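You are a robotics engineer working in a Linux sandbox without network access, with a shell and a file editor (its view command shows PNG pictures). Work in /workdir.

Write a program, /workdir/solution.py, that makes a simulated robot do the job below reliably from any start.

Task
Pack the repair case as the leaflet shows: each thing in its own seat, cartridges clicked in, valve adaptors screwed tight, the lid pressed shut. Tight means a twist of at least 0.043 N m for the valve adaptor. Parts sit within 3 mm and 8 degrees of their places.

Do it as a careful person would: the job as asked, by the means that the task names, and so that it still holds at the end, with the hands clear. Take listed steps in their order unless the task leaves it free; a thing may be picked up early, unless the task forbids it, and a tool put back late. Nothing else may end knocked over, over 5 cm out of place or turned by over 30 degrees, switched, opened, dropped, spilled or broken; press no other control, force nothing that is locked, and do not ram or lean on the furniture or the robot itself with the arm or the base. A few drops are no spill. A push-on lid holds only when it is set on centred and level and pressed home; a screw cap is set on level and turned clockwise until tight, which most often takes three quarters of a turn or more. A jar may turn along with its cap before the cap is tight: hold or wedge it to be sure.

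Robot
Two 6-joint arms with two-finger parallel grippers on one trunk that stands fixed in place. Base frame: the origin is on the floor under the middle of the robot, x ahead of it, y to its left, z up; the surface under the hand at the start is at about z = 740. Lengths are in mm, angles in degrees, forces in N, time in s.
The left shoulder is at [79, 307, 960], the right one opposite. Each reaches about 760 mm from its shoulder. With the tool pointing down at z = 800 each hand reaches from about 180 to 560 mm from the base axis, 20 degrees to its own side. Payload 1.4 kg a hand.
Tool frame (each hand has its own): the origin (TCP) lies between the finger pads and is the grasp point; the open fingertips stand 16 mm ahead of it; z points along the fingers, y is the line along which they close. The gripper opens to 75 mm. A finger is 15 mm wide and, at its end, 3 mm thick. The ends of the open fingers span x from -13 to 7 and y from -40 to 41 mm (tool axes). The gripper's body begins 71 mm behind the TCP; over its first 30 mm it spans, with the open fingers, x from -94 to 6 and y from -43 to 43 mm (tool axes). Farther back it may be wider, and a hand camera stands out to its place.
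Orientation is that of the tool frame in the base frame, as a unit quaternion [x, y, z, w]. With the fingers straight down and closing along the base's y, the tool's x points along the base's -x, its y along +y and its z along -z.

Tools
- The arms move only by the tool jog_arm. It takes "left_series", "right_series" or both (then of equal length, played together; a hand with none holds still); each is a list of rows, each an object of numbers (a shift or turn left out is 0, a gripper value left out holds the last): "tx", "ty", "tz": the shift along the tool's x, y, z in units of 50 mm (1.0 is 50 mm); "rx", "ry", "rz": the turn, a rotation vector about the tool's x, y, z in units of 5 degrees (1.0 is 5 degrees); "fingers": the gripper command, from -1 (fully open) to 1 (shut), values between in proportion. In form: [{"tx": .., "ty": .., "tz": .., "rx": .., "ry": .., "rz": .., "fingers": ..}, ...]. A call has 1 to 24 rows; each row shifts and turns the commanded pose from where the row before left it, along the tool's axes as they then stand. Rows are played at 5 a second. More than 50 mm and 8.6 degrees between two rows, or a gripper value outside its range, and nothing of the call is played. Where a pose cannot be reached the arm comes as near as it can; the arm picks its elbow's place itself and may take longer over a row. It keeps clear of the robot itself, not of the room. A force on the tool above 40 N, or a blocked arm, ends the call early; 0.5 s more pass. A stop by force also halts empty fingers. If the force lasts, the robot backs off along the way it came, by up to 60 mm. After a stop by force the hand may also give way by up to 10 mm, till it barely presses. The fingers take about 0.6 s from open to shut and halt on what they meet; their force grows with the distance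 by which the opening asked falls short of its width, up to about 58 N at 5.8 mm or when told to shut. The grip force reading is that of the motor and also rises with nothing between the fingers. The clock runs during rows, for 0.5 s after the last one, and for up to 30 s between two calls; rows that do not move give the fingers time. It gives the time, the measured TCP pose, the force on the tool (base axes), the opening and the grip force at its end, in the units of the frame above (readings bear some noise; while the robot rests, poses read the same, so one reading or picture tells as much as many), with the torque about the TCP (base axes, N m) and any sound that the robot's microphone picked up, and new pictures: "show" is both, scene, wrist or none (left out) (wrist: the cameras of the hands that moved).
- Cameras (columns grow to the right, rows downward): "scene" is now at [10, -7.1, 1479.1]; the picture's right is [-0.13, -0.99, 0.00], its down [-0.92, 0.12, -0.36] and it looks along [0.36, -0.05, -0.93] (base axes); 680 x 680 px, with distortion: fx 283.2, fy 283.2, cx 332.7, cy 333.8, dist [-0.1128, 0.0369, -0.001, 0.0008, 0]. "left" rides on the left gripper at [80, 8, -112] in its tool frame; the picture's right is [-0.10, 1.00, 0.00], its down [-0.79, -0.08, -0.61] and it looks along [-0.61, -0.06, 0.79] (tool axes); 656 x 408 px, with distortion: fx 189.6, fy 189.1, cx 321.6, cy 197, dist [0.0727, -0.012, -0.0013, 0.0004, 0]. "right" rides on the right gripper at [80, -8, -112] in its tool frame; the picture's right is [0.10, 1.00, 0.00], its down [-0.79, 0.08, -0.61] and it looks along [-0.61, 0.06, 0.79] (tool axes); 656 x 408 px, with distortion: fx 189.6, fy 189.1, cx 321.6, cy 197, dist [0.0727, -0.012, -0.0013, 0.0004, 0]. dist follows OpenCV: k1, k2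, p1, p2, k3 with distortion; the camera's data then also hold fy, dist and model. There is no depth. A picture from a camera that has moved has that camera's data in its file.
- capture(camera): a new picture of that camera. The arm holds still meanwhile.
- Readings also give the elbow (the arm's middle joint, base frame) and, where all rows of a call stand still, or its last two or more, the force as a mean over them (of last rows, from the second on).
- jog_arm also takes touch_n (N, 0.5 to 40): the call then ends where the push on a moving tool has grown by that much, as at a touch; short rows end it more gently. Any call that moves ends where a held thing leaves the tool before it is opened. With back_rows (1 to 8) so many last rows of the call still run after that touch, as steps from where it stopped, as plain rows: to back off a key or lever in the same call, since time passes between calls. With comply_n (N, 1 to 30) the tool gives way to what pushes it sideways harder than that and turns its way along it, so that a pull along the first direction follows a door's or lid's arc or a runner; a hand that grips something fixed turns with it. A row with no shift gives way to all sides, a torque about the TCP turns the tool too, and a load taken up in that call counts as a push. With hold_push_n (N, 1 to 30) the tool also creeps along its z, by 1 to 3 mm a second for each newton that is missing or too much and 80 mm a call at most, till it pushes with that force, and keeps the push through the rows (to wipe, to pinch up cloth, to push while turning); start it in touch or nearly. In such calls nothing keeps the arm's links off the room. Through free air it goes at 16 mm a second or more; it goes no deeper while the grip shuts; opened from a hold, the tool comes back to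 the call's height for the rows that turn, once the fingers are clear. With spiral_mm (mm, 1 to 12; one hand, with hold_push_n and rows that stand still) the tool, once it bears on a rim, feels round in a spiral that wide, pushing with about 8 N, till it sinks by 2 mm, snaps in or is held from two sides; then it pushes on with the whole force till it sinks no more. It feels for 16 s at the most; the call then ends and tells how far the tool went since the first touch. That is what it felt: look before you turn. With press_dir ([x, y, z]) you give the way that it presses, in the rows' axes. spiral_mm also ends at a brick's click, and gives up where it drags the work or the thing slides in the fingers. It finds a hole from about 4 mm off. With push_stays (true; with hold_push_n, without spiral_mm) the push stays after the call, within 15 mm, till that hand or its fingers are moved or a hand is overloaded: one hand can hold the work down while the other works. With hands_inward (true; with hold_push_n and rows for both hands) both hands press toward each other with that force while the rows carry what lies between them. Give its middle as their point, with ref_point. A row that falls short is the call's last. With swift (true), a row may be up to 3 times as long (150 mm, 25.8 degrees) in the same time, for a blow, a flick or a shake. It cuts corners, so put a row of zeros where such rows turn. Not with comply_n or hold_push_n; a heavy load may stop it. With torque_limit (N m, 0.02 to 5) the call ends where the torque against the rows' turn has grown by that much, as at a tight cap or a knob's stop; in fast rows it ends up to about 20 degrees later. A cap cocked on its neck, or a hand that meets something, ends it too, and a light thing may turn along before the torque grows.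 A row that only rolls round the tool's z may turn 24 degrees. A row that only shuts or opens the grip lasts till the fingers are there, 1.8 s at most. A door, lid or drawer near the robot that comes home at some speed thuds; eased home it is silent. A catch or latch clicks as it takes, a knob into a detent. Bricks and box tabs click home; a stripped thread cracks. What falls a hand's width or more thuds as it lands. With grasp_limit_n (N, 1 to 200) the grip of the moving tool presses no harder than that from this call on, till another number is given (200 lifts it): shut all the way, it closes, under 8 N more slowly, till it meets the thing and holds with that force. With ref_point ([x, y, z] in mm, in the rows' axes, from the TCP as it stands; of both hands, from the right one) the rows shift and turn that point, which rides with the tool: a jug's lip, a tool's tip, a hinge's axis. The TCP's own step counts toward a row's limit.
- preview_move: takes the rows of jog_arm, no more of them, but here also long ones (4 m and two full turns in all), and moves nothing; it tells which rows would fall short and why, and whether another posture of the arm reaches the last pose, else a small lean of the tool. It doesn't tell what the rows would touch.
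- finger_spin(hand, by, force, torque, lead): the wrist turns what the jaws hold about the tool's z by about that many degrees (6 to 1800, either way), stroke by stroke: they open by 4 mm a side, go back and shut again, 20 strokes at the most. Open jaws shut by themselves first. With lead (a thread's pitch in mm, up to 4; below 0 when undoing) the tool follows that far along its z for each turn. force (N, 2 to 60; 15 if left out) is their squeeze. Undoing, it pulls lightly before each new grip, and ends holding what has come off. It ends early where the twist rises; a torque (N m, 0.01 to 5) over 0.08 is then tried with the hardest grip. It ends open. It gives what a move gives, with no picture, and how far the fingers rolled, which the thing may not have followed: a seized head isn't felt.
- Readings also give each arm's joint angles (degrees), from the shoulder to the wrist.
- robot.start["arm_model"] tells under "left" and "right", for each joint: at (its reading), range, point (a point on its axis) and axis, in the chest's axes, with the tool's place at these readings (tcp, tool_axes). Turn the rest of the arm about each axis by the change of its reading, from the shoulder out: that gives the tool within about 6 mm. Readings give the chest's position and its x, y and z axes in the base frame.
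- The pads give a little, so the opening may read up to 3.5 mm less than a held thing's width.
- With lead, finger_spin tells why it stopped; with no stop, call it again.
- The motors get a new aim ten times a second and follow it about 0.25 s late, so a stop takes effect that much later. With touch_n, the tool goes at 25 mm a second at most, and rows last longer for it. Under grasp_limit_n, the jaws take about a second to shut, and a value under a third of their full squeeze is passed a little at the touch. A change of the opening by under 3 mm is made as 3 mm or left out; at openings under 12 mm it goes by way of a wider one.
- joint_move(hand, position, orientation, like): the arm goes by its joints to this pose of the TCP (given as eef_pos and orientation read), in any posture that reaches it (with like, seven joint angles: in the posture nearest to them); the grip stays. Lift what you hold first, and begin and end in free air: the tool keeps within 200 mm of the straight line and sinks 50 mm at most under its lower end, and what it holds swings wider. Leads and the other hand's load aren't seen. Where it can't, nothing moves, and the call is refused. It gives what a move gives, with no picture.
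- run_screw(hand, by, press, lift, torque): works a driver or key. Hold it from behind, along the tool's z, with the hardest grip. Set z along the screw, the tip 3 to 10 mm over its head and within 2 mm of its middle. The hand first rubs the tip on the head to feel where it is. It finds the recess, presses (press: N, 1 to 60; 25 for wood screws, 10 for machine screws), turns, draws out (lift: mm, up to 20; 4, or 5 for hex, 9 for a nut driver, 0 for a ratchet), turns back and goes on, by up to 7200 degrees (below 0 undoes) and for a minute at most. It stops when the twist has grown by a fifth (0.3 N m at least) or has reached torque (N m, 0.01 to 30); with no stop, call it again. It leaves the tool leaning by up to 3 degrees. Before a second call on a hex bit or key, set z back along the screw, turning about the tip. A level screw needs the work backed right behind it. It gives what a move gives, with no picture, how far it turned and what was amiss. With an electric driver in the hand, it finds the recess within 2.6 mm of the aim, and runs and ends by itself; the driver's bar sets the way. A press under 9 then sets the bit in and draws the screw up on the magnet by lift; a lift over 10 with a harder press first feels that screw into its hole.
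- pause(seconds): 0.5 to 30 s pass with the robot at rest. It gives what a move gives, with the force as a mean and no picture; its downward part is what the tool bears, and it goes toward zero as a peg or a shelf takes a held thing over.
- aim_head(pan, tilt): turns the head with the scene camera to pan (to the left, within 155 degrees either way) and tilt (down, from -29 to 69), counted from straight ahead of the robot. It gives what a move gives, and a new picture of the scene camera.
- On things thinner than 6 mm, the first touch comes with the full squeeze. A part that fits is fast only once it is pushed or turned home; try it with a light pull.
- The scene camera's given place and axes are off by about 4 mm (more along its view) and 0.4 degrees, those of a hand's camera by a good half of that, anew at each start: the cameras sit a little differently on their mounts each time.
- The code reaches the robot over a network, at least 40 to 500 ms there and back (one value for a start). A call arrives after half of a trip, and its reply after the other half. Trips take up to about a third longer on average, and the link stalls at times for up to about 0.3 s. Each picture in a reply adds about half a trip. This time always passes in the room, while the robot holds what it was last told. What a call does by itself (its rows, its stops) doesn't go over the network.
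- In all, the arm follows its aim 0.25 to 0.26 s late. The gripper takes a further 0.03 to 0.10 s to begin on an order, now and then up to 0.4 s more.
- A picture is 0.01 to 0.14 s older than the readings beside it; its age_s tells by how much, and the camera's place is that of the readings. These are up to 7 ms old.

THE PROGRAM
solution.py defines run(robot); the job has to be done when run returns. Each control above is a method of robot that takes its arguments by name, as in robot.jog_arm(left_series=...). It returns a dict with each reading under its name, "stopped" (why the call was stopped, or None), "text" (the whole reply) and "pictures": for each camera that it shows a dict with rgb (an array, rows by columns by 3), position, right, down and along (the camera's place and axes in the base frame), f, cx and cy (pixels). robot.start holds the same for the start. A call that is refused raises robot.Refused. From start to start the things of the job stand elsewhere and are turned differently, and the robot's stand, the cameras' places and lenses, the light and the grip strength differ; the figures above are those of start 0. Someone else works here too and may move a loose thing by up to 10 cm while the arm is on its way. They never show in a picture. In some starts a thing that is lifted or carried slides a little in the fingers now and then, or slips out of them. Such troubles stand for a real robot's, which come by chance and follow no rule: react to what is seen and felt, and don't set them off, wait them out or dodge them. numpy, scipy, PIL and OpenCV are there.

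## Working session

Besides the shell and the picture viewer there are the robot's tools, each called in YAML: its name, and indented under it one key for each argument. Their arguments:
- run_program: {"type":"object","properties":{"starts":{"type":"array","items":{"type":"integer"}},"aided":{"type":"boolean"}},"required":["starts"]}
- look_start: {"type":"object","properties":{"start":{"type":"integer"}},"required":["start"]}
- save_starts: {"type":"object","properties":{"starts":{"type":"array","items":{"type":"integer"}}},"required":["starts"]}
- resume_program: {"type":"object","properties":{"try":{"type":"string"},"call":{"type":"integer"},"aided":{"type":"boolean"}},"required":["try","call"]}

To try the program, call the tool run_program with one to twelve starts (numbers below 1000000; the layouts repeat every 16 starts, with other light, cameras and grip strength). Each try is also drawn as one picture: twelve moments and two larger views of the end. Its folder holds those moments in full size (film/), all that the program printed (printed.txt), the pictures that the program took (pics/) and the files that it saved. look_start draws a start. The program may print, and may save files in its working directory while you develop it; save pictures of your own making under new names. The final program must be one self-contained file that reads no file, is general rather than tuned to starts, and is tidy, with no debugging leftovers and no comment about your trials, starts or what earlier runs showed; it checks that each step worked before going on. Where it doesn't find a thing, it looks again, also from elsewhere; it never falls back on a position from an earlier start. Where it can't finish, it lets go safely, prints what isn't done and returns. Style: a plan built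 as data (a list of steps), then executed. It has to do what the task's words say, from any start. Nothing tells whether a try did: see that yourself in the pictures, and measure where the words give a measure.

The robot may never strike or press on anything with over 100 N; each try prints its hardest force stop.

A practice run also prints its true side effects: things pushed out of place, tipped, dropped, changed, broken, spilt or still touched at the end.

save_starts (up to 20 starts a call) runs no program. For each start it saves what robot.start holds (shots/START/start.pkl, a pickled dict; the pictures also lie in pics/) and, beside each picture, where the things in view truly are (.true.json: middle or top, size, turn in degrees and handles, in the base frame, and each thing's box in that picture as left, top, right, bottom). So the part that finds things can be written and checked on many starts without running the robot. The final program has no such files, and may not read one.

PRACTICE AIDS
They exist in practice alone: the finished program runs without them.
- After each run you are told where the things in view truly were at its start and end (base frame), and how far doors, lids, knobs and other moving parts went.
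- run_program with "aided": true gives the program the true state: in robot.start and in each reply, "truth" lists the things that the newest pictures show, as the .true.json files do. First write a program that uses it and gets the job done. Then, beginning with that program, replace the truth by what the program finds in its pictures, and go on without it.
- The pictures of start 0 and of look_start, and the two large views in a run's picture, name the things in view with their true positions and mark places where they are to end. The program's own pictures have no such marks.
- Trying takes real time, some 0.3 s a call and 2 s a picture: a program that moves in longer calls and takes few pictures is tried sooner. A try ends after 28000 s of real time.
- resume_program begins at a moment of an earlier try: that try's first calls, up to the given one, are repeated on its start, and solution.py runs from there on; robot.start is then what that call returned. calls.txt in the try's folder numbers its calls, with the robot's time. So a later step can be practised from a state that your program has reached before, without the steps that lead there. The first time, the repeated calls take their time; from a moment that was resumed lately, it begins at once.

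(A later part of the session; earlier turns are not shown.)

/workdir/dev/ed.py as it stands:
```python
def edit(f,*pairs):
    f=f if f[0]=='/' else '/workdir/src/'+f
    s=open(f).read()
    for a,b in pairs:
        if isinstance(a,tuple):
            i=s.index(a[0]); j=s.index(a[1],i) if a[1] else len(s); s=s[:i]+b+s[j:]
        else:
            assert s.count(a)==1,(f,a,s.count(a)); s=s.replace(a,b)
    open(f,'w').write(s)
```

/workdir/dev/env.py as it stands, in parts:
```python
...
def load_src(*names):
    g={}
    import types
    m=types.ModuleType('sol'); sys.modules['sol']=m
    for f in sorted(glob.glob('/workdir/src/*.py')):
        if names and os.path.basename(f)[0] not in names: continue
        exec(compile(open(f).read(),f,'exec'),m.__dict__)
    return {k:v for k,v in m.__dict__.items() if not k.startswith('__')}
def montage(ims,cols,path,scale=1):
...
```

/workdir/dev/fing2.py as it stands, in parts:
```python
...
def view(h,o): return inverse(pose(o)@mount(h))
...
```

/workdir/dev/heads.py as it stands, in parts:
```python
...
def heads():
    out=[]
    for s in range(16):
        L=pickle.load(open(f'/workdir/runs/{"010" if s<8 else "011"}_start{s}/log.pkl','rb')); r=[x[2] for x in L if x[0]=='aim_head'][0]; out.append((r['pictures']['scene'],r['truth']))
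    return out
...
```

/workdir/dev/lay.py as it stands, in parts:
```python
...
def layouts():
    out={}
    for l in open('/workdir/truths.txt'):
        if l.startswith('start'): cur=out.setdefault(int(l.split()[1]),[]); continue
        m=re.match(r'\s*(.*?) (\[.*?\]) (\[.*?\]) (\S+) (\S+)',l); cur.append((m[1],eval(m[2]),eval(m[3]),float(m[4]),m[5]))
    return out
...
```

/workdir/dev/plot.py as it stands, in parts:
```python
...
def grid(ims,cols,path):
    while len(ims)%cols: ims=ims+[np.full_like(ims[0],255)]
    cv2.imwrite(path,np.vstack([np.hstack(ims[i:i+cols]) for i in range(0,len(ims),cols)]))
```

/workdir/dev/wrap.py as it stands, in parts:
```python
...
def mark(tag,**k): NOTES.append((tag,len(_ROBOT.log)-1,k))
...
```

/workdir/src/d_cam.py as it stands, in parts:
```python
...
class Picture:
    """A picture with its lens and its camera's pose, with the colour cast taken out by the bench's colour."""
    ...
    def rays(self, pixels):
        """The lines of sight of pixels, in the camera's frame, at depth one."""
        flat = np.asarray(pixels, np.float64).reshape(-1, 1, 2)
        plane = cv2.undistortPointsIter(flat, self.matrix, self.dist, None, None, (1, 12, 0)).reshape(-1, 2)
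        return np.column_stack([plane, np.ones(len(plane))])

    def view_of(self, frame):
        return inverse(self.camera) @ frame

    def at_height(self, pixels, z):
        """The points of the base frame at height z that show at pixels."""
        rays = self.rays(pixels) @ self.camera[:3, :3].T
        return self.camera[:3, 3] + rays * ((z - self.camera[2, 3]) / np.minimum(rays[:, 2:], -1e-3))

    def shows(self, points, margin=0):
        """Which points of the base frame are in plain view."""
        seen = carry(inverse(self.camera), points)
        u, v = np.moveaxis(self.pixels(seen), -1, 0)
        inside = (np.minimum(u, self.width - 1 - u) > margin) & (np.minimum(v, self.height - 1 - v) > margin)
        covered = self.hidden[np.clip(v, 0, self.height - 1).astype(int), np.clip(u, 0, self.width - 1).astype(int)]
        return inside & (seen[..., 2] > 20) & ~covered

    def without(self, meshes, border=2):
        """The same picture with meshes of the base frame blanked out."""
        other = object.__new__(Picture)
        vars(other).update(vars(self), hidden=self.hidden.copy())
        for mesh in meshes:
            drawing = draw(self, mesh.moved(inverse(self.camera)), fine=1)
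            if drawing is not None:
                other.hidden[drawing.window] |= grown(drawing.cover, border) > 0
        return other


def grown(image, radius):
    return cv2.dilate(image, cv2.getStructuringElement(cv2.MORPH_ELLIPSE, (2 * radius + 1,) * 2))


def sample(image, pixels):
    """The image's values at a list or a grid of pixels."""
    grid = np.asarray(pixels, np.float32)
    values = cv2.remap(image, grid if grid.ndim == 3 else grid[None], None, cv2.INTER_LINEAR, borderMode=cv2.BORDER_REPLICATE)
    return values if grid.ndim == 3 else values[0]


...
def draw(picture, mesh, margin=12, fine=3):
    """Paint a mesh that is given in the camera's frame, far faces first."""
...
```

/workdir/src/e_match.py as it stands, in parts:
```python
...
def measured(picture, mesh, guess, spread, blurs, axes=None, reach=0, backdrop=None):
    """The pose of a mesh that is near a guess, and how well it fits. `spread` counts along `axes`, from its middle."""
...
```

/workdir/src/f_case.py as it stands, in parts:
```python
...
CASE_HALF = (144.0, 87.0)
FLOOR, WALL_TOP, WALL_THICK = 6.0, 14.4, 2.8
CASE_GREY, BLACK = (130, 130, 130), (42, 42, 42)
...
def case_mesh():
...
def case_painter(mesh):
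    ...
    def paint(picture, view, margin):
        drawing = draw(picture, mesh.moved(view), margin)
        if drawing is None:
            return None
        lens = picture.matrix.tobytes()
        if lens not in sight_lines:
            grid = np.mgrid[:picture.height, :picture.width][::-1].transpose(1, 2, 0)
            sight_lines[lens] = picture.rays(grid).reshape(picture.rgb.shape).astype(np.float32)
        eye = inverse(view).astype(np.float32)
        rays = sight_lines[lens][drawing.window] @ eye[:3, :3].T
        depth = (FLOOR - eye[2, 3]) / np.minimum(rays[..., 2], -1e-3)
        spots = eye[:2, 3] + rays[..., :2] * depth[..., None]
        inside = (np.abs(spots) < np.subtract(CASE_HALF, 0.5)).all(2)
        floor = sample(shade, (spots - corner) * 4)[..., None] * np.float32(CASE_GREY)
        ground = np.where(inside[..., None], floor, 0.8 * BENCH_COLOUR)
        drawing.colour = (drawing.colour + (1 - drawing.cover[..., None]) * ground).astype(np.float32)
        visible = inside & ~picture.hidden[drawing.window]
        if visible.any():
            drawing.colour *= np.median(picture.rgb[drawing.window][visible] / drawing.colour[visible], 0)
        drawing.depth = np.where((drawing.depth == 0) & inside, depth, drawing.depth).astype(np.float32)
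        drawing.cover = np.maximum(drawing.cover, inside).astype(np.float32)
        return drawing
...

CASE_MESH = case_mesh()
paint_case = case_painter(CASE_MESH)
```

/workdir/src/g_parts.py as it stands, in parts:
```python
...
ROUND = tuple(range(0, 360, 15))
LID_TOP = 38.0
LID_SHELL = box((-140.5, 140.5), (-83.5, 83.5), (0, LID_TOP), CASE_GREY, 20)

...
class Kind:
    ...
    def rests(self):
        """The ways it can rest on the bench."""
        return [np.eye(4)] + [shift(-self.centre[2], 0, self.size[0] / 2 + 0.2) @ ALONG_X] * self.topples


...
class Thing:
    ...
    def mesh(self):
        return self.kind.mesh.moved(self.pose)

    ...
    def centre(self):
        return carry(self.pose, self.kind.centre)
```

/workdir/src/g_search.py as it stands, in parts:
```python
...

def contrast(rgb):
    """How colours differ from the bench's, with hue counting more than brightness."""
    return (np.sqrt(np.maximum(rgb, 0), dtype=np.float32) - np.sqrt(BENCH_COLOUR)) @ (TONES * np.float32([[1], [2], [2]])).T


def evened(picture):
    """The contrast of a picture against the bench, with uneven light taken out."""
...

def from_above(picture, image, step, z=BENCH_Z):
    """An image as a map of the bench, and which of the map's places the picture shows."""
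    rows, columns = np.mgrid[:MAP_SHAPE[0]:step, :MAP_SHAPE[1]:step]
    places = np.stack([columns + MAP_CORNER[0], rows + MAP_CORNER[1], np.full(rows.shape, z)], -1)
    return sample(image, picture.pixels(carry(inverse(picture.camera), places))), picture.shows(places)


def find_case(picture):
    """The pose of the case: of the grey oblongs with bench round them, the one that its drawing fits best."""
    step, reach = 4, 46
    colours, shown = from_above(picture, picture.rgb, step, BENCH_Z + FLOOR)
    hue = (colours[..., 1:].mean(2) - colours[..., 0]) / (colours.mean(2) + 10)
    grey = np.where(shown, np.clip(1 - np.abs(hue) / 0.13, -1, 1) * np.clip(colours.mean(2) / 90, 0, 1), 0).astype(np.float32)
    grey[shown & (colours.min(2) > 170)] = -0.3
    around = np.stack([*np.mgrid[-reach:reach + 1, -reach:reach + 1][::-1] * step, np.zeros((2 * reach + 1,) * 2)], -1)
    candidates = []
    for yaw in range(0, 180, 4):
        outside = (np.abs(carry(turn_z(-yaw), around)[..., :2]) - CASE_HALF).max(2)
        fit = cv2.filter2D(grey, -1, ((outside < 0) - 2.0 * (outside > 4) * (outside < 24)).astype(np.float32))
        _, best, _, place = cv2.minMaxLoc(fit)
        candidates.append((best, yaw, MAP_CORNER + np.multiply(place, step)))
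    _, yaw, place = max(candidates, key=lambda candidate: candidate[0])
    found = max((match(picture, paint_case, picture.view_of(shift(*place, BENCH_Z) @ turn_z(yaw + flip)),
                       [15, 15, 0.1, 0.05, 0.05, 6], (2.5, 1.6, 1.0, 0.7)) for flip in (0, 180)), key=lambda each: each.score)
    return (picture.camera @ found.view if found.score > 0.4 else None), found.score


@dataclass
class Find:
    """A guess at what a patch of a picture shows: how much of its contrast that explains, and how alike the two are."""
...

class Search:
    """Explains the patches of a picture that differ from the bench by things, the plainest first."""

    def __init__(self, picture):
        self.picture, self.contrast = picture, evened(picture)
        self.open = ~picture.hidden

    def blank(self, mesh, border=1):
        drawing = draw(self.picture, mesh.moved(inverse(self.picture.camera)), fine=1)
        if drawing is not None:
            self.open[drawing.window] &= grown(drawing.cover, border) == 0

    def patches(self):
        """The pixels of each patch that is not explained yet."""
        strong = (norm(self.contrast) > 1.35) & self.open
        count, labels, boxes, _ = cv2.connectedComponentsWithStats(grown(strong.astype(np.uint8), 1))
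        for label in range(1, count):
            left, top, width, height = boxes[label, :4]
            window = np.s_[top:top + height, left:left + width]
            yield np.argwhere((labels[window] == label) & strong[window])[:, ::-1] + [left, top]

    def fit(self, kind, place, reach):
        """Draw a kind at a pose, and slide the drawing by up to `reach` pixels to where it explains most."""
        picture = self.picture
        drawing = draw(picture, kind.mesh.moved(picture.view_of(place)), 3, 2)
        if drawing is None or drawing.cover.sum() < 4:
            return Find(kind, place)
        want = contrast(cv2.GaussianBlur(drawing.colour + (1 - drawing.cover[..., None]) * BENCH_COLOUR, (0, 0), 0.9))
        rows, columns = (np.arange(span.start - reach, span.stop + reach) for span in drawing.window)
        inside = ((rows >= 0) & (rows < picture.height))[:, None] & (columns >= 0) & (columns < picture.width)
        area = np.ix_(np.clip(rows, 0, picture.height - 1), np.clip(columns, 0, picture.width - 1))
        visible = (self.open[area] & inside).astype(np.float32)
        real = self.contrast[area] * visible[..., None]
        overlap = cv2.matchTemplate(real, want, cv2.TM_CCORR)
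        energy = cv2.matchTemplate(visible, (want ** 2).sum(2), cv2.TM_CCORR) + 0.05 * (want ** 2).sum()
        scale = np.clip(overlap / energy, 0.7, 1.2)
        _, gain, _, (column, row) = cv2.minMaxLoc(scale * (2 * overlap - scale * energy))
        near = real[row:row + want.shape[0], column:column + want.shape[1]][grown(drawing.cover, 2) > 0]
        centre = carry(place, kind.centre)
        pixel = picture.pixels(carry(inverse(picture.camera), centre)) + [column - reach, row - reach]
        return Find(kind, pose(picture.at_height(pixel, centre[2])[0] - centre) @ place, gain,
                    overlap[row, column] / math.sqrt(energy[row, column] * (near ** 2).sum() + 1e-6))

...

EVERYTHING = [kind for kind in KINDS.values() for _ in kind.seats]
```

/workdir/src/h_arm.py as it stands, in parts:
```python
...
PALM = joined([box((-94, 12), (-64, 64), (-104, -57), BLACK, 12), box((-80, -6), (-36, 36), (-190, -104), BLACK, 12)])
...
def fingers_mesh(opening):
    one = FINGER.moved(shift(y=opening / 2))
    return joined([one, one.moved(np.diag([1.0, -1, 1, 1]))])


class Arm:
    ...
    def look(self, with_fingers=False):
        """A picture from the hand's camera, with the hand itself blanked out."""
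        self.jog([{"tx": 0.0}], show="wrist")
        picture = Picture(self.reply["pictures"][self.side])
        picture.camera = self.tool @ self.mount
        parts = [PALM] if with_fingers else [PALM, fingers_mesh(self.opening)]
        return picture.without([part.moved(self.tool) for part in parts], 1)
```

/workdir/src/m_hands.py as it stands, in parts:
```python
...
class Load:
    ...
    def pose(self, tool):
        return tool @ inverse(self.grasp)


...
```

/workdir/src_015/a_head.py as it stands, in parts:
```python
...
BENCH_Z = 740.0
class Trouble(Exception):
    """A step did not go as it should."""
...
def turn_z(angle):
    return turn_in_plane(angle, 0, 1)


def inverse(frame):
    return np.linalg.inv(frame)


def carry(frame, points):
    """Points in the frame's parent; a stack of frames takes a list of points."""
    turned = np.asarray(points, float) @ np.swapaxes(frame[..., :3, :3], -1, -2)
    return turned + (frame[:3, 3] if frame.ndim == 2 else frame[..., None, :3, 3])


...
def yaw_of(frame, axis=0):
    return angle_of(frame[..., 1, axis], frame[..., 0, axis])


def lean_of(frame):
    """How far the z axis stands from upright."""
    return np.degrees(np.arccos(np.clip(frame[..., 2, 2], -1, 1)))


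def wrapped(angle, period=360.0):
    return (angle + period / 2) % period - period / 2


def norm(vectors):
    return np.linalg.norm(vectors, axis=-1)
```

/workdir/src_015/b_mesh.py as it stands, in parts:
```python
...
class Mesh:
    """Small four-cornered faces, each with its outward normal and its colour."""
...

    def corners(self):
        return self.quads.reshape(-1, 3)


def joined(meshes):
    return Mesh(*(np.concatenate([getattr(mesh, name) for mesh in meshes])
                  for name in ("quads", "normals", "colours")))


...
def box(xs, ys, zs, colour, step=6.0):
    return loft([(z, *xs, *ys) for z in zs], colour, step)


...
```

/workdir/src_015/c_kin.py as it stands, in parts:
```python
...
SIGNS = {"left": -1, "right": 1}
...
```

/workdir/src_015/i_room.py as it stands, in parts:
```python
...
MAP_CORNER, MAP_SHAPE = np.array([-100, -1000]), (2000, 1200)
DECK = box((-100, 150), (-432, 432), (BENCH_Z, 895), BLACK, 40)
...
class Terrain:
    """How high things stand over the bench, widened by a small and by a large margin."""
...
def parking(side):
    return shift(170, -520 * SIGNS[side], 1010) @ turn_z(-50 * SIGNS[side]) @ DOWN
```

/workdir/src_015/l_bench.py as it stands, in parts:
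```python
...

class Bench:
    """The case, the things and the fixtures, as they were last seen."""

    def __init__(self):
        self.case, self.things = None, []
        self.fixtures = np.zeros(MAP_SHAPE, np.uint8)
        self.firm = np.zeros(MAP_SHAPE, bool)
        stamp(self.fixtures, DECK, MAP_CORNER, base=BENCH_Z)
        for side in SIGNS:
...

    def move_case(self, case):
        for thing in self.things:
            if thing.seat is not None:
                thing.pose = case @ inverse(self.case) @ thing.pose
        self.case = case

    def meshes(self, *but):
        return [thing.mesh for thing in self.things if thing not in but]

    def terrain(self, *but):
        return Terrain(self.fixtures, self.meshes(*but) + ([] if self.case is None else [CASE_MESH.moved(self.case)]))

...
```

View /workdir/v/a.png

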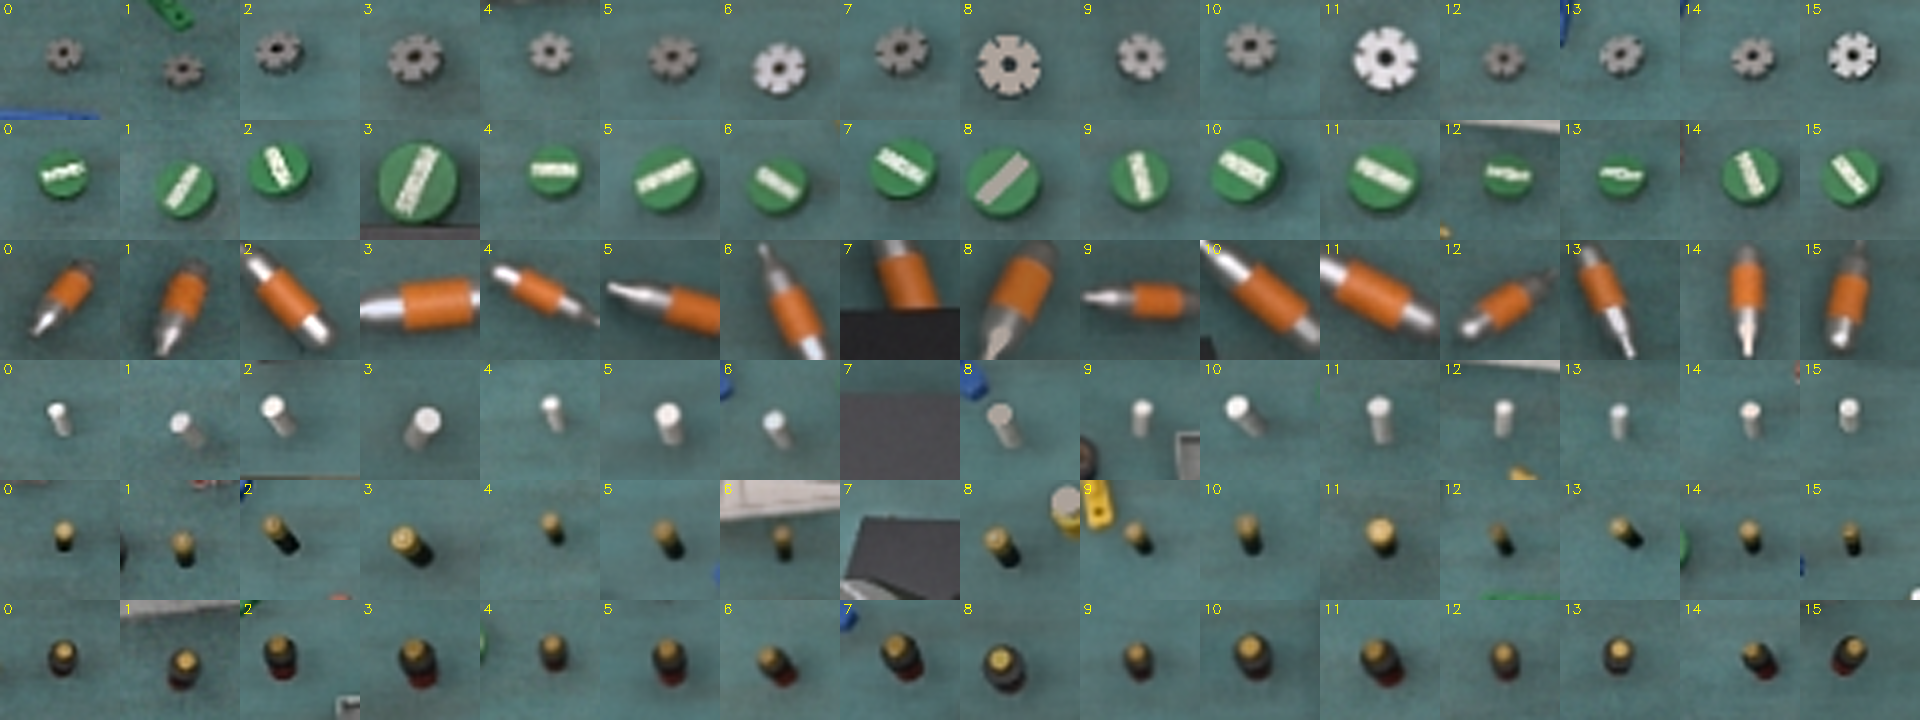

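```bash
cd /workdir/dev && python3 - <<'E'
from ed import edit
edit('b_mesh.py',('''    def corners(self):''','''    def polished(self, gain):
        """The same with its bare metal brighter or darker."""
        metal = (np.ptp(self.colours, axis=1) < 6) & (self.colours.min(1) > 90)
        return Mesh(self.quads, self.normals, self.colours * np.where(metal, gain, 1)[:, None])

    def corners(self):'''))
edit('g_search.py',
(('@dataclass\nclass Find:','class Search:'),'''def looks_of(kind):
    """The ways a kind may look: steel shines or not, and the tin's label points anywhere."""
    if kind.name == "patch tin":
        label = box((-17, 17), (-5, 5), (17, 19), (205, 210, 195))
        return [joined([kind.mesh, label.moved(turn_z(yaw))]) for yaw in range(0, 180, 30)]
    return [kind.mesh.polished(gain) for gain in {"spoke key": (0.7, 1, 1.45), "cartridge": (0.7, 1.2)}.get(kind.name, (1,))]


@dataclass
class Find:
    """A guess at what a patch of a picture shows: how much of its contrast that explains, and how alike the two are."""
    thing: Thing
    look: Mesh
    gain: float = 0.0
    likeness: float = 0.0


'''),
(('    def fit(self, kind','        if drawing is None or drawing.cover.sum'),'''    def fit(self, thing, look, reach):
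        """Draw a thing, and slide the drawing by up to `reach` pixels to where it explains most."""
        picture = self.picture
        drawing = draw(picture, look.moved(picture.view_of(thing.pose)), 3, 2)
'''),
("return Find(kind, place)\n","return Find(thing, look)\n"),
(('        centre = carry(place, kind.centre)','EVERYTHING'),'''        pixel = picture.pixels(carry(inverse(picture.camera), thing.centre)) + [column - reach, row - reach]
        moved = pose(picture.at_height(pixel, thing.centre[2])[0] - thing.centre) @ thing.pose
        return Find(Thing(thing.kind, moved), look, gain, overlap[row, column] / math.sqrt(energy[row, column] * (near ** 2).sum() + 1e-6))

    def best_fit(self, kind, pixels):
        """The way a kind has to lie to explain a patch best."""
        def best(thing, turns, looks, reach):
            return max((self.fit(thing.turned(turn), look, reach) for turn in turns for look in looks), key=lambda find: find.gain)

        finds = []
        for rest in kind.rests():
            centre = carry(rest, kind.centre)
            thing = Thing(kind, pose(self.picture.at_height(np.median(pixels, 0), BENCH_Z + centre[2])[0] - centre) @ rest)
            find = best(thing, thing.headings(15 if kind.size[0] > 60 else 30), looks_of(kind), 2 + int(np.ptp(pixels, axis=0).max() / 2))
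            for turns in [(0,)] if thing.round else [(0, -7, 7, 180), (0, -3, 3)]:
                find = best(find.thing, turns, [find.look], 3)
            finds.append(find)
        return max(finds, key=lambda find: find.gain)

    def right_way_round(self, thing):
        """A long thing as it is or end for end, whichever fits the picture better."""
        fits = [measured(self.picture, thing.kind.mesh, thing.turned(turn).pose, [6, 6, 0.1, 0.05, 0.05, 4], (1.6, 1.0, 0.7))
                for turn in (0, 180)]
        return Thing(thing.kind, max(fits, key=lambda fit: fit[1])[0])

    def things(self, wanted, least=0.72):
        """Find as many as show of a list of kinds."""
        wanted, fits, found = list(wanted), {}, []
        while True:
            choices = []
            for pixels, kind in itertools.product(self.patches(), dict.fromkeys(wanted)):
                key, span = (pixels.tobytes(), kind), np.ptp(self.picture.at_height(pixels, BENCH_Z), axis=0).max()
                if key not in fits and 0.3 * np.ptp(kind.mesh.corners(), axis=0).max() < span < 300:
                    fits[key] = self.best_fit(kind, pixels)
                if key in fits and fits[key].likeness > least:
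                    choices.append((fits[key].gain * fits[key].likeness ** 2, key))
            if not choices:
                return found
            find = fits.pop(max(choices, key=lambda choice: choice[0])[1])
            mark("find", kind=find.thing.kind.name, likeness=find.likeness, place=find.thing.centre)
            found.append(self.right_way_round(find.thing) if len(find.thing.kind.spins) == 1 else find.thing)
            wanted.remove(find.thing.kind)
            self.blank(found[-1].mesh, 2)


'''),
('''            yield np.argwhere((labels[window] == label) & strong[window])[:, ::-1] + [left, top]
''','''            pixels = np.argwhere((labels[window] == label) & strong[window])[:, ::-1] + [left, top]
            if len(pixels) > 7:
                yield pixels
'''))
edit('g_parts.py',('''        return carry(self.pose, self.kind.centre)
''','''        return carry(self.pose, self.kind.centre)

    @property
    def lying(self):
        return lean_of(self.pose) > 45

    @property
    def round(self):
        """Whether a turn on the bench leaves it the same."""
        return self.kind.spins == ROUND and not self.lying

    def headings(self, step):
        return [0] if self.round else range(0, 180 if len(self.kind.spins) == 2 else 360, step)

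    def turned(self, angle):
        return Thing(self.kind, pose(self.centre) @ turn_z(angle) @ pose(-self.centre) @ self.pose)
'''))
edit('l_bench.py',('''    def move_case(self, case):''','''    def survey(self, picture):
        """Learn from the head's picture where the case is, where the bench ends, and what tall things stand on it."""
        self.case = find_case(picture)
        if self.case is None:
            raise Trouble("the case does not show")
        search, step = Search(picture), 4
        strange, shown = from_above(picture, norm(search.contrast), step)
        strange = (strange > STRANGE).astype(np.uint8)
        cv2.fillConvexPoly(strange, np.int32((carry(self.case, CASE_SHELL.quads[0])[:, :2] - MAP_CORNER) / step), 0)
        bulky = cv2.morphologyEx(strange * shown, cv2.MORPH_OPEN, np.ones((13, 13), np.uint8)) > 0
        _, labels, sizes, _ = cv2.connectedComponentsWithStats(((strange == 0) & shown & ~bulky).astype(np.uint8))
        corners = cv2.convexHull(np.argwhere(labels == 1 + sizes[1:, 4].argmax())[:, ::-1].astype(np.int32))
        top = cv2.fillConvexPoly(np.zeros_like(strange), np.int32(cv2.boxPoints(cv2.minAreaRect(corners))), 1) > 0
        tall = (bulky & (grown((~top).astype(np.uint8), 6) == 0)).astype(np.uint8)
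        heights = FIXTURE_SLOPE * step * cv2.distanceTransform(bulky.astype(np.uint8), cv2.DIST_L2, 3) * grown(tall, 5)
        self.fixtures = np.maximum(self.fixtures, cv2.resize(np.minimum(heights, 255), MAP_SHAPE[::-1]).astype(np.uint8))
        self.firm = cv2.resize((top & ~bulky).astype(np.uint8), MAP_SHAPE[::-1]) > 0

    def search(self, picture):
        """A search of what a picture shows of the bench's top, round the case."""
        search = Search(picture)
        places = picture.at_height(np.mgrid[:picture.height, :picture.width][::-1].transpose(1, 2, 0), BENCH_Z)
        firm = sample(self.firm.astype(np.uint8), (places[:, :2] - MAP_CORNER).reshape(picture.height, picture.width, 2))
        search.open &= grown(1 - firm, 1) == 0
        search.blank(CASE_SHELL.moved(self.case))
        return search

    def move_case(self, case):'''),
('''class Bench:''','''FIXTURE_SLOPE = 1.8


class Bench:'''),
("        return [thing.mesh for thing in self.things if thing not in but]\n","        return [thing.mesh for thing in self.things if thing not in but]\n"),
("Terrain(self.fixtures, self.meshes(*but) + ([] if self.case is None else [CASE_MESH.moved(self.case)]))","Terrain(self.fixtures, [CASE_MESH.moved(self.case)] + [thing.bulk for thing in self.things if thing not in but])"))
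edit('f_case.py',("CASE_MESH = case_mesh()\n","CASE_MESH = case_mesh()\nCASE_SHELL = box(*((-half - 2, half + 2) for half in CASE_HALF), (0, WALL_TOP), CASE_GREY, 400)\n"))
edit('g_search.py',("(norm(self.contrast) > 1.35)","(norm(self.contrast) > STRANGE)"),('def contrast(rgb):','STRANGE = 1.35\n\n\ndef contrast(rgb):'),
("    return (picture.camera @ found.view if found.score > 0.4 else None), found.score","    return picture.camera @ found.view if found.score > 0.5 else None"))
edit('d_cam.py',("    drawing = draw(self, mesh.moved(inverse(self.camera)), fine=1)","    drawing = draw(self, mesh.moved(inverse(self.camera)), fine=1)"))
s=open('env.py').read().replace("m=types.ModuleType('sol'); sys.modules['sol']=m","m=types.ModuleType('sol'); sys.modules['sol']=m; m.MARKS=[]; m.mark=lambda tag,**k: m.MARKS.append((tag,k))"); open('env.py','w').write(s)
E
cat > s1.py <<'E'
from heads import *
import numpy as np, time, cv2
globals().update(load_src())
NM={'rim tape':'rim tape','patch tin':'patch tin','round spoke key':'spoke key','brake pad':'brake pad','marking chalk':'chalk','glue pot':'glue pot','inflator head':'inflator head','lamp cell':'lamp cell','gas cartridge':'cartridge','valve adaptor':'valve adaptor','tyre lever':'lever'}
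from lay import layouts
LAY=layouts(); out={}; ims=[]
for s,(d,T) in enumerate(heads()):
    if len(sys.argv)>1 and str(s) not in sys.argv: continue
    t0=time.time(); P=Picture(d).without([DECK],3); B=Bench(); B.survey(P); MARKS.clear()
    F=B.search(P).things(EVERYTHING); out[s]=(B.case,B.fixtures,B.firm,[(f.kind.name,f.pose) for f in F]); B.things=F
    im,_=from_above(P,P.rgb,4); h=B.terrain().tight[::4,::4]; im[...,0]+=np.where(h>0,40+h*.8,0); im[...,2]+=60*~B.firm[::4,::4]; ims.append(im.transpose(1,0,2)[::-1,::-1])
    TT=[(NM[n],np.array(p),yaw) for n,p,sz,yaw,tilt in LAY[s] if n in NM]; txt=[]
    for f,(_,m) in zip(F,MARKS):
        lk=m['likeness']; c=f.centre; j=min(range(len(TT)),key=lambda j:norm(TT[j][1][:2]-c[:2])); dist=norm(TT[j][1][:2]-c[:2]); nm=f.kind.name
        if nm=='lid' or ('adaptor' in nm and dist>25):
            if lk<.88 or not(f.lying or nm=='lid'): txt.append(f"{nm[-4:]}({c[0]:.0f},{c[1]:.0f}{'' if f.lying or nm=='lid' else ' UP'}) {lk:.2f}")
            continue
        ok=TT[j][0] in nm and dist<25; dy=0 if f.kind.spins==ROUND else wrapped(yaw_of(f.pose)-TT[j][2]-90*('pad' in nm),360/len(f.kind.spins))
        if not ok: txt.append(f"WRONG {nm} as {TT[j][0]} d={dist:.0f} {lk:.2f}")
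        elif abs(dy)>8 or lk<0.82 or (f.lying and 'adap' not in nm): txt.append(f"{nm} dy={dy:.0f} lean={lean_of(f.pose):.0f} {lk:.2f}")
        if ok: TT.pop(j)
        if not TT: TT=[('none',np.array([0,0,0]),0)]
    print(s,len(F),f'{time.time()-t0:.0f}s',' | '.join(txt),'MISS',[(t[0],t[1][:2]) for t in TT if t[0]!='none'])
if len(out)==16: pickle.dump(out,open('found.pkl','wb'))
montage(ims,4,'../v/a.png')
E
python3 s1.py
```

```text
0 18 12s lid(291,-744) 0.83 MISS []
1 18 11s  MISS []
2 18 12s WRONG lamp cell as spoke key d=232 0.91 MISS []
3 18 14s WRONG chalk as chalk d=371 0.89 | WRONG spoke key as chalk d=711 0.72 MISS [('chalk', array([ 235., -152.])), ('spoke key', array([504., 259.]))]
4 18 10s  MISS []
5 18 12s lid(331,-768) 0.73 | WRONG lamp cell as spoke key d=180 0.92 MISS []
6 17 12s WRONG glue pot as lever d=39 0.91 | WRONG valve adaptor as glue pot d=8 0.86 | WRONG lamp cell as lamp cell d=404 0.78 MISS [('glue pot', array([500., 163.])), ('lamp cell', array([629.,  74.])), ('lever', array([254., 373.]))]
7 17 17s WRONG chalk as chalk d=718 0.88 | WRONG lamp cell as lamp cell d=231 0.78 MISS [('glue pot', array([177., 391.])), ('lamp cell', array([178., 480.])), ('chalk', array([175.,   9.]))]
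8 18 14s WRONG chalk as lamp cell d=259 0.82 MISS [('chalk', array([425., 259.]))]
9 18 12s  MISS []
10 18 16s WRONG chalk as spoke key d=871 0.89 | WRONG spoke key as spoke key d=123 0.88 MISS [('chalk', array([345., 415.])), ('spoke key', array([494.,  72.]))]
11 18 17s WRONG glue pot as spoke key d=169 0.77 | ptor(226,-213) 0.76 | WRONG lamp cell as glue pot d=6 0.72 | WRONG chalk as chalk d=216 0.90 MISS [('glue pot', array([267.,  48.])), ('lamp cell', array([556., 234.])), ('chalk', array([587., 128.]))]
12 18 11s ptor(393,-297 UP) 0.94 | WRONG lamp cell as spoke key d=948 0.75 | lamp cell dy=0 lean=90 0.88 MISS [('lamp cell', array([560., 234.]))]
13 18 12s WRONG lamp cell as lamp cell d=269 0.86 | WRONG chalk as chalk d=190 0.88 MISS [('lamp cell', array([490.,  76.])), ('chalk', array([551.,  17.]))]
14 18 12s WRONG glue pot as lever d=94 0.78 | ptor(686,238) 0.81 | WRONG lamp cell as glue pot d=18 0.72 | WRONG chalk as lamp cell d=275 0.90 MISS [('glue pot', array([532., 244.])), ('lamp cell', array([442.,  49.])), ('chalk', array([480., 122.]))]
15 18 12s lid(271,-733) 0.87 MISS []
```

View /workdir/v/a.png

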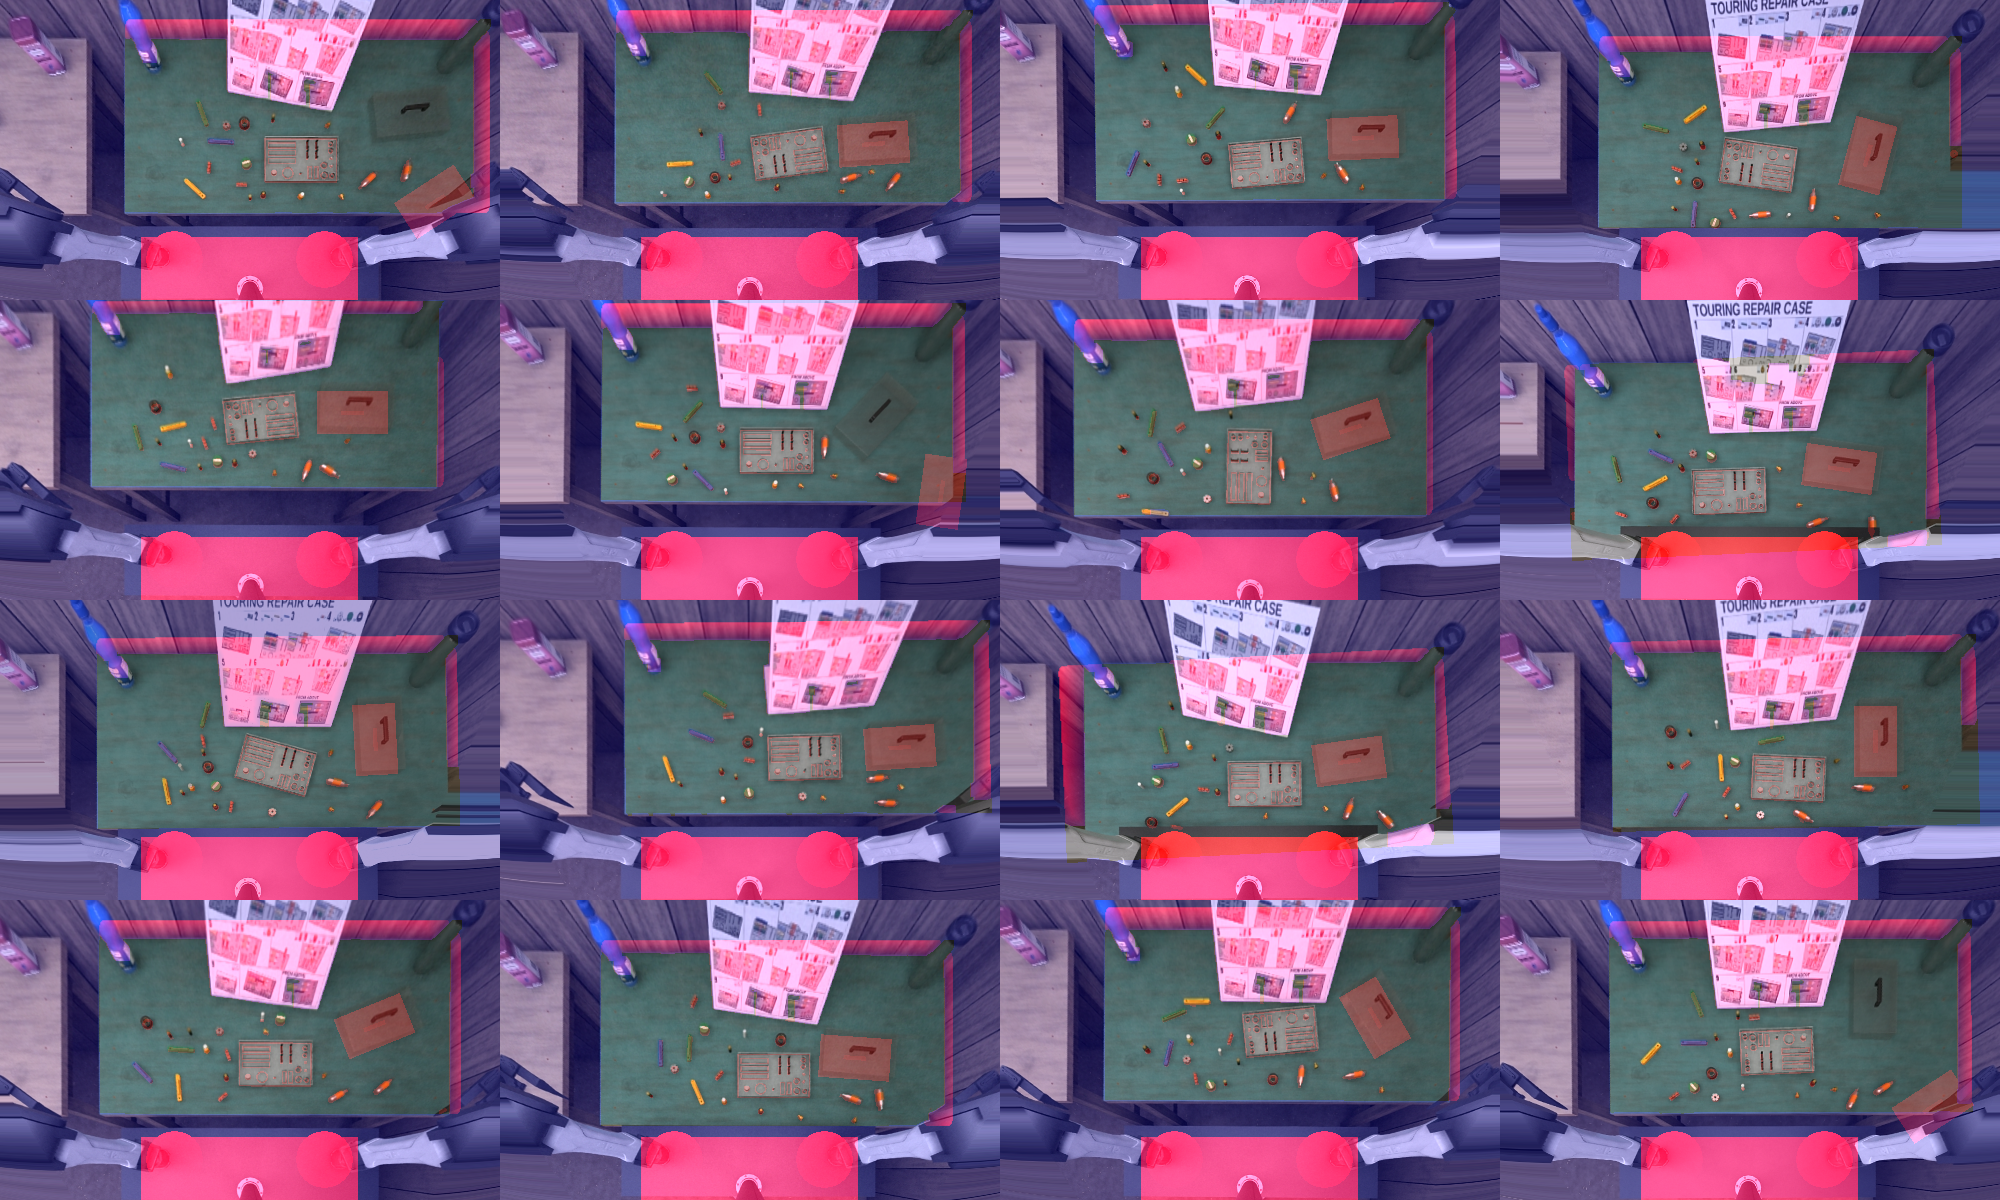

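```bash
cd /workdir/dev && python3 - <<'E'
from ed import edit
edit('g_search.py',
(('    def __init__(self, picture):\n        self.picture, self.contrast','    def patches'),'''    def __init__(self, picture, known):
        self.picture, self.contrast = picture.without(known, 1), evened(picture)
        strange, shown = from_above(self.picture, norm(self.contrast))
        self.bulky = cv2.morphologyEx(((strange > STRANGE) & shown).astype(np.uint8), cv2.MORPH_OPEN, disc(9)) > 0
        labels = cv2.connectedComponents((~self.bulky & from_above(picture, strange)[1] | self.bulky * 0).astype(np.uint8))[1]
        self.top = np.isin(labels, [label for label, area in enumerate(np.bincount(labels[shown & (strange < STRANGE)])) if label and area > 1500])
        places = picture.at_height(picture.grid(), BENCH_Z)[:, :2].reshape(picture.height, picture.width, 2)
        self.on_top = sample(np.pad(self.top, 1).astype(np.float32), (places - MAP_CORNER) / COARSE + 1) > 0.5

'''),
("strong = (norm(self.contrast) > STRANGE) & self.open","strong = (norm(self.contrast) > STRANGE) & self.on_top & ~self.picture.hidden"),
(("        visible = (self.open[area] & inside)","        pixel = picture.pixels"),'''        visible = ~picture.hidden[area] & inside
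        real, weight = self.contrast[area] * visible[..., None], (visible & self.on_top[area]).astype(np.float32)
        overlap = cv2.matchTemplate(real * weight[..., None], want, cv2.TM_CCORR)
        energy = cv2.matchTemplate(weight, (want ** 2).sum(2), cv2.TM_CCORR)
        energy = np.maximum(energy, 0.6 * (want ** 2).sum())
        scale = np.clip(overlap / energy, 0.7, 1.2)
        _, gain, _, (column, row) = cv2.minMaxLoc(scale * (2 * overlap - scale * energy))
        near = real[row:row + want.shape[0], column:column + want.shape[1]][grown(drawing.cover, 2) > 0]
'''),
("            self.blank(found[-1].mesh, 2)","            self.picture = self.picture.without([found[-1].mesh])"),
("def from_above(picture, image, step, z=BENCH_Z):\n    \"\"\"An image as a map","def from_above(picture, image, z=BENCH_Z):\n    \"\"\"An image as a coarse map"),
("np.mgrid[:MAP_SHAPE[0]:step, :MAP_SHAPE[1]:step]","np.mgrid[:MAP_SHAPE[0]:COARSE, :MAP_SHAPE[1]:COARSE]"),
("    step, reach = 4, 46\n    colours, shown = from_above(picture, picture.rgb, step, BENCH_Z + FLOOR)","    colours, shown = from_above(picture, picture.rgb, BENCH_Z + FLOOR)"),
("np.stack([*np.mgrid[-reach:reach + 1, -reach:reach + 1][::-1] * step, np.zeros((2 * reach + 1,) * 2)], -1)","np.mgrid[:1, -184:185:COARSE, -184:185:COARSE][::-1, 0].transpose(1, 2, 0)"),
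("np.multiply(place, step)","np.multiply(place, COARSE)"),
("STRANGE = 1.35\n","STRANGE = 1.35\nCOARSE = 4\n"),
("(~self.bulky & from_above(picture, strange)[1] | self.bulky * 0)","(~self.bulky & from_above(picture, picture.rgb)[1])"))
edit('d_cam.py',('''def grown(image, radius):
    return cv2.dilate(image, cv2.getStructuringElement(cv2.MORPH_ELLIPSE, (2 * radius + 1,) * 2))''','''def disc(radius):
    return cv2.getStructuringElement(cv2.MORPH_ELLIPSE, (2 * radius + 1,) * 2)


def grown(image, radius):
    return cv2.dilate(image, disc(radius))'''),
('''    def view_of(self, frame):''','''    def grid(self):
        return np.mgrid[:self.height, :self.width][::-1].transpose(1, 2, 0)

    def view_of(self, frame):'''))
edit('f_case.py',('''            grid = np.mgrid[:picture.height, :picture.width][::-1].transpose(1, 2, 0)
            sight_lines[lens] = picture.rays(grid)''','''            sight_lines[lens] = picture.rays(picture.grid())'''),("CASE_GREY, 400)","CASE_GREY, 20)"))
edit('l_bench.py',(('        search, step = Search(picture), 4','    def move_case'),'''        search = Search(picture, [CASE_SHELL.moved(self.case)])
        outline = cv2.convexHull(np.argwhere(search.top)[:, ::-1].astype(np.int32))
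        within = cv2.fillConvexPoly(np.zeros(search.top.shape, np.uint8), outline, 1)
        intruding = (cv2.erode(within, disc(8)) > 0) & search.bulky
        heights = FIXTURE_SLOPE * COARSE * cv2.distanceTransform(search.bulky.astype(np.uint8), cv2.DIST_L2, 3)
        heights = np.minimum(heights, 255).astype(np.uint8) * grown(intruding.astype(np.uint8), 6)
        self.fixtures = np.maximum(self.fixtures, cv2.resize(heights, MAP_SHAPE[::-1]))
        self.firm = cv2.resize(search.top.astype(np.uint8), MAP_SHAPE[::-1]) > 0
        self.things = search.things(EVERYTHING)

'''))
s=open('s1.py').read()
s=s.replace("P=Picture(d).without([DECK],3); B=Bench(); B.survey(P); MARKS.clear()","P=Picture(d).without([DECK],3).without([m.moved(parking(a)) for a in SIGNS for m in (PALM,fingers_mesh(75))],7); B=Bench(); MARKS.clear(); B.survey(P)").replace("F=B.search(P).things(EVERYTHING);","F=B.things;").replace("from_above(P,P.rgb,4)","from_above(P,P.rgb)")
open('s1.py','w').write(s)
E
python3 s1.py
```

```text
0 18 13s WRONG chalk as lamp cell d=145 0.80 MISS [('chalk', array([517., 265.]))]
1 18 14s WRONG chalk as spoke key d=425 0.80 MISS [('chalk', array([323., 342.]))]
2 18 14s WRONG chalk as spoke key d=584 0.86 | WRONG lamp cell as spoke key d=232 0.93 MISS [('chalk', array([321., 250.]))]
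3 18 20s WRONG spoke key as lamp cell d=395 0.77 | WRONG chalk as lamp cell d=417 0.87 | lid(164,565) 0.79 MISS [('chalk', array([ 235., -152.])), ('spoke key', array([504., 259.]))]
4 18 12s  MISS []
5 18 17s WRONG chalk as spoke key d=331 0.85 | WRONG lamp cell as spoke key d=180 0.94 MISS [('chalk', array([327.,  96.]))]
6 17 18s lid(163,718) 0.75 | WRONG inflator head as inflator head d=290 0.73 | WRONG lamp cell as lever d=427 0.82 | WRONG lamp cell as inflator head d=8 0.89 | WRONG chalk as lamp cell d=285 0.77 MISS [('inflator head', array([497., 498.])), ('lamp cell', array([629.,  74.])), ('lamp cell', array([630., 445.])), ('chalk', array([408., 260.])), ('lever', array([254., 373.]))]
7 18 23s lid(246,667) 0.80 | WRONG chalk as lamp cell d=203 0.74 | WRONG spoke key as patch tin d=188 0.83 | WRONG lamp cell as chalk d=728 0.72 | WRONG glue pot as spoke key d=411 0.75 MISS [('glue pot', array([177., 391.])), ('lamp cell', array([178., 480.])), ('chalk', array([175.,   9.])), ('spoke key', array([475., 224.]))]
8 18 21s WRONG spoke key as lamp cell d=486 0.75 | WRONG chalk as lamp cell d=509 0.81 | lid(24,555) 0.87 | WRONG inflator head as lamp cell d=352 0.78 MISS [('inflator head', array([272., 126.])), ('chalk', array([425., 259.])), ('spoke key', array([252., -97.]))]
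9 18 13s  MISS []
10 18 21s WRONG spoke key as spoke key d=127 0.83 | WRONG brake pad as spoke key d=839 0.74 | WRONG chalk as spoke key d=143 0.85 MISS [('brake pad', array([185., 284.])), ('chalk', array([345., 415.])), ('spoke key', array([494.,  72.]))]
11 18 22s WRONG glue pot as spoke key d=169 0.79 | ptor(226,-213) 0.78 | WRONG chalk as chalk d=221 0.79 | WRONG lamp cell as glue pot d=6 0.74 MISS [('glue pot', array([267.,  48.])), ('lamp cell', array([556., 234.])), ('chalk', array([587., 128.]))]
12 18 15s lid(240,-769) 0.80 | ptor(393,-297 UP) 0.96 | WRONG chalk as patch tin d=73 0.85 | lamp cell dy=0 lean=90 0.91 | WRONG spoke key as chalk d=858 0.77 MISS [('chalk', array([618., -49.])), ('spoke key', array([568., 121.]))]
13 18 15s WRONG chalk as chalk d=190 0.85 MISS [('chalk', array([551.,  17.]))]
14 18 15s WRONG glue pot as lever d=94 0.80 | WRONG brake pad as lever d=93 0.73 | ptor(686,238) 0.83 | WRONG chalk as brake pad d=317 0.82 | WRONG lamp cell as glue pot d=18 0.74 | WRONG spoke key as brake pad d=6 0.72 MISS [('brake pad', array([539.,  84.])), ('glue pot', array([532., 244.])), ('lamp cell', array([442.,  49.])), ('chalk', array([480., 122.])), ('spoke key', array([456., 257.]))]
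15 18 14s WRONG chalk as lamp cell d=231 0.84 MISS [('chalk', array([340.,  19.]))]
```

```bash
cd /workdir/dev && python3 - <<'E'
from ed import edit
edit('g_search.py',
(('        strange, shown = from_above(self.picture, norm','        places = picture.at_height'),'''        strange, shown = from_above(picture, norm(self.contrast) * ~self.picture.hidden)
        strange = ((strange > STRANGE) | ~from_above(picture.without([], clean=True), picture.rgb)[1]).astype(np.uint8)
        lumps, cores = (cv2.morphologyEx(strange, cv2.MORPH_OPEN, disc(radius)) for radius in (3, 10))
        labels = cv2.connectedComponents(lumps)[1]
        self.bulky = grown((np.isin(labels, labels[cores > 0]) * lumps), 1) > 0
        labels = cv2.connectedComponents(np.uint8(~self.bulky), connectivity=4)[1]
        self.top = labels == np.bincount(labels[~self.bulky]).argmax()
'''),
('''    """An image as a coarse map of the bench, and which of the map's places the picture shows."""''','''    """An image as a coarse map of the bench, and which of the map's places are within the picture."""'''),
("    return sample(image, picture.pixels(carry(inverse(picture.camera), places))), picture.shows(places)","    return sample(image, picture.pixels(carry(inverse(picture.camera), places))), picture.frames(places)"),
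("~from_above(picture.without([], clean=True), picture.rgb)[1]","~shown"))
edit('d_cam.py',(('    def shows(self','    def without'),'''    def frames(self, points, margin=0):
        """Which points of the base frame lie within the picture."""
        seen = carry(inverse(self.camera), points)
        u, v = np.moveaxis(self.pixels(seen), -1, 0)
        return (np.minimum(u, self.width - 1 - u) > margin) & (np.minimum(v, self.height - 1 - v) > margin) & (seen[..., 2] > 20)

    def shows(self, points, margin=0):
        """Which points of the base frame are in plain view."""
        covered = sample(self.hidden.astype(np.float32), self.pixels(carry(inverse(self.camera), points)))
        return self.frames(points, margin) & (covered < 0.5)

'''))
s=open('s1.py').read()
s=s.replace("Picture(d).without([DECK],3).without","Picture(d).without")
s=s.replace("im,_=from_above(P,P.rgb); h=B.terrain().tight[::4,::4]; im[...,0]+=np.where(h>0,40+h*.8,0); im[...,2]+=60*~B.firm[::4,::4]; ims.append(im.transpose(1,0,2)[::-1,::-1])",
"S=Search(P,[CASE_SHELL.moved(B.case)]); im=P.rgb.copy(); im[~S.on_top]*=.45; [im.__setitem__((p[:,1],p[:,0]),(255,0,255)) for p in S.patches()]; [cv2.putText(im,f.kind.name.split()[-1][:3],tuple(map(int,P.pixels(carry(inverse(P.camera),f.centre))+[6,-4])),0,.35,(255,255,0)) for f in F]; ims.append(im[120:520,20:660])")
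s=s.replace("montage(ims,4,","montage(ims,3,")
open('s1.py','w').write(s)
E
python3 s1.py 0 3 6 7 8 10 11 12 14
```

```text
0 18 10s  MISS []
3 17 11s  MISS [('patch tin', array([207., 135.]))]
6 17 11s  MISS [('lever', array([254., 373.]))]
7 15 17s WRONG chalk as lamp cell d=65 0.73 | WRONG lamp cell as cartridge d=447 0.74 MISS [('cartridge', array([ 190., -481.])), ('cartridge', array([ 209., -265.])), ('glue pot', array([177., 391.])), ('lamp cell', array([178., 480.])), ('chalk', array([175.,   9.]))]
8 18 11s  MISS []
10 16 15s  MISS [('brake pad', array([185., 284.])), ('rim tape', array([204., 382.]))]
11 18 13s  MISS []
12 18 12s ptor(393,-297 UP) 0.96 | lamp cell dy=0 lean=90 0.91 MISS []
14 18 12s WRONG glue pot as lever d=94 0.80 | WRONG brake pad as lever d=93 0.73 | ptor(686,238) 0.83 | WRONG lamp cell as glue pot d=18 0.74 | WRONG spoke key as brake pad d=6 0.72 MISS [('brake pad', array([539.,  84.])), ('glue pot', array([532., 244.])), ('lamp cell', array([442.,  49.])), ('spoke key', array([456., 257.]))]
```

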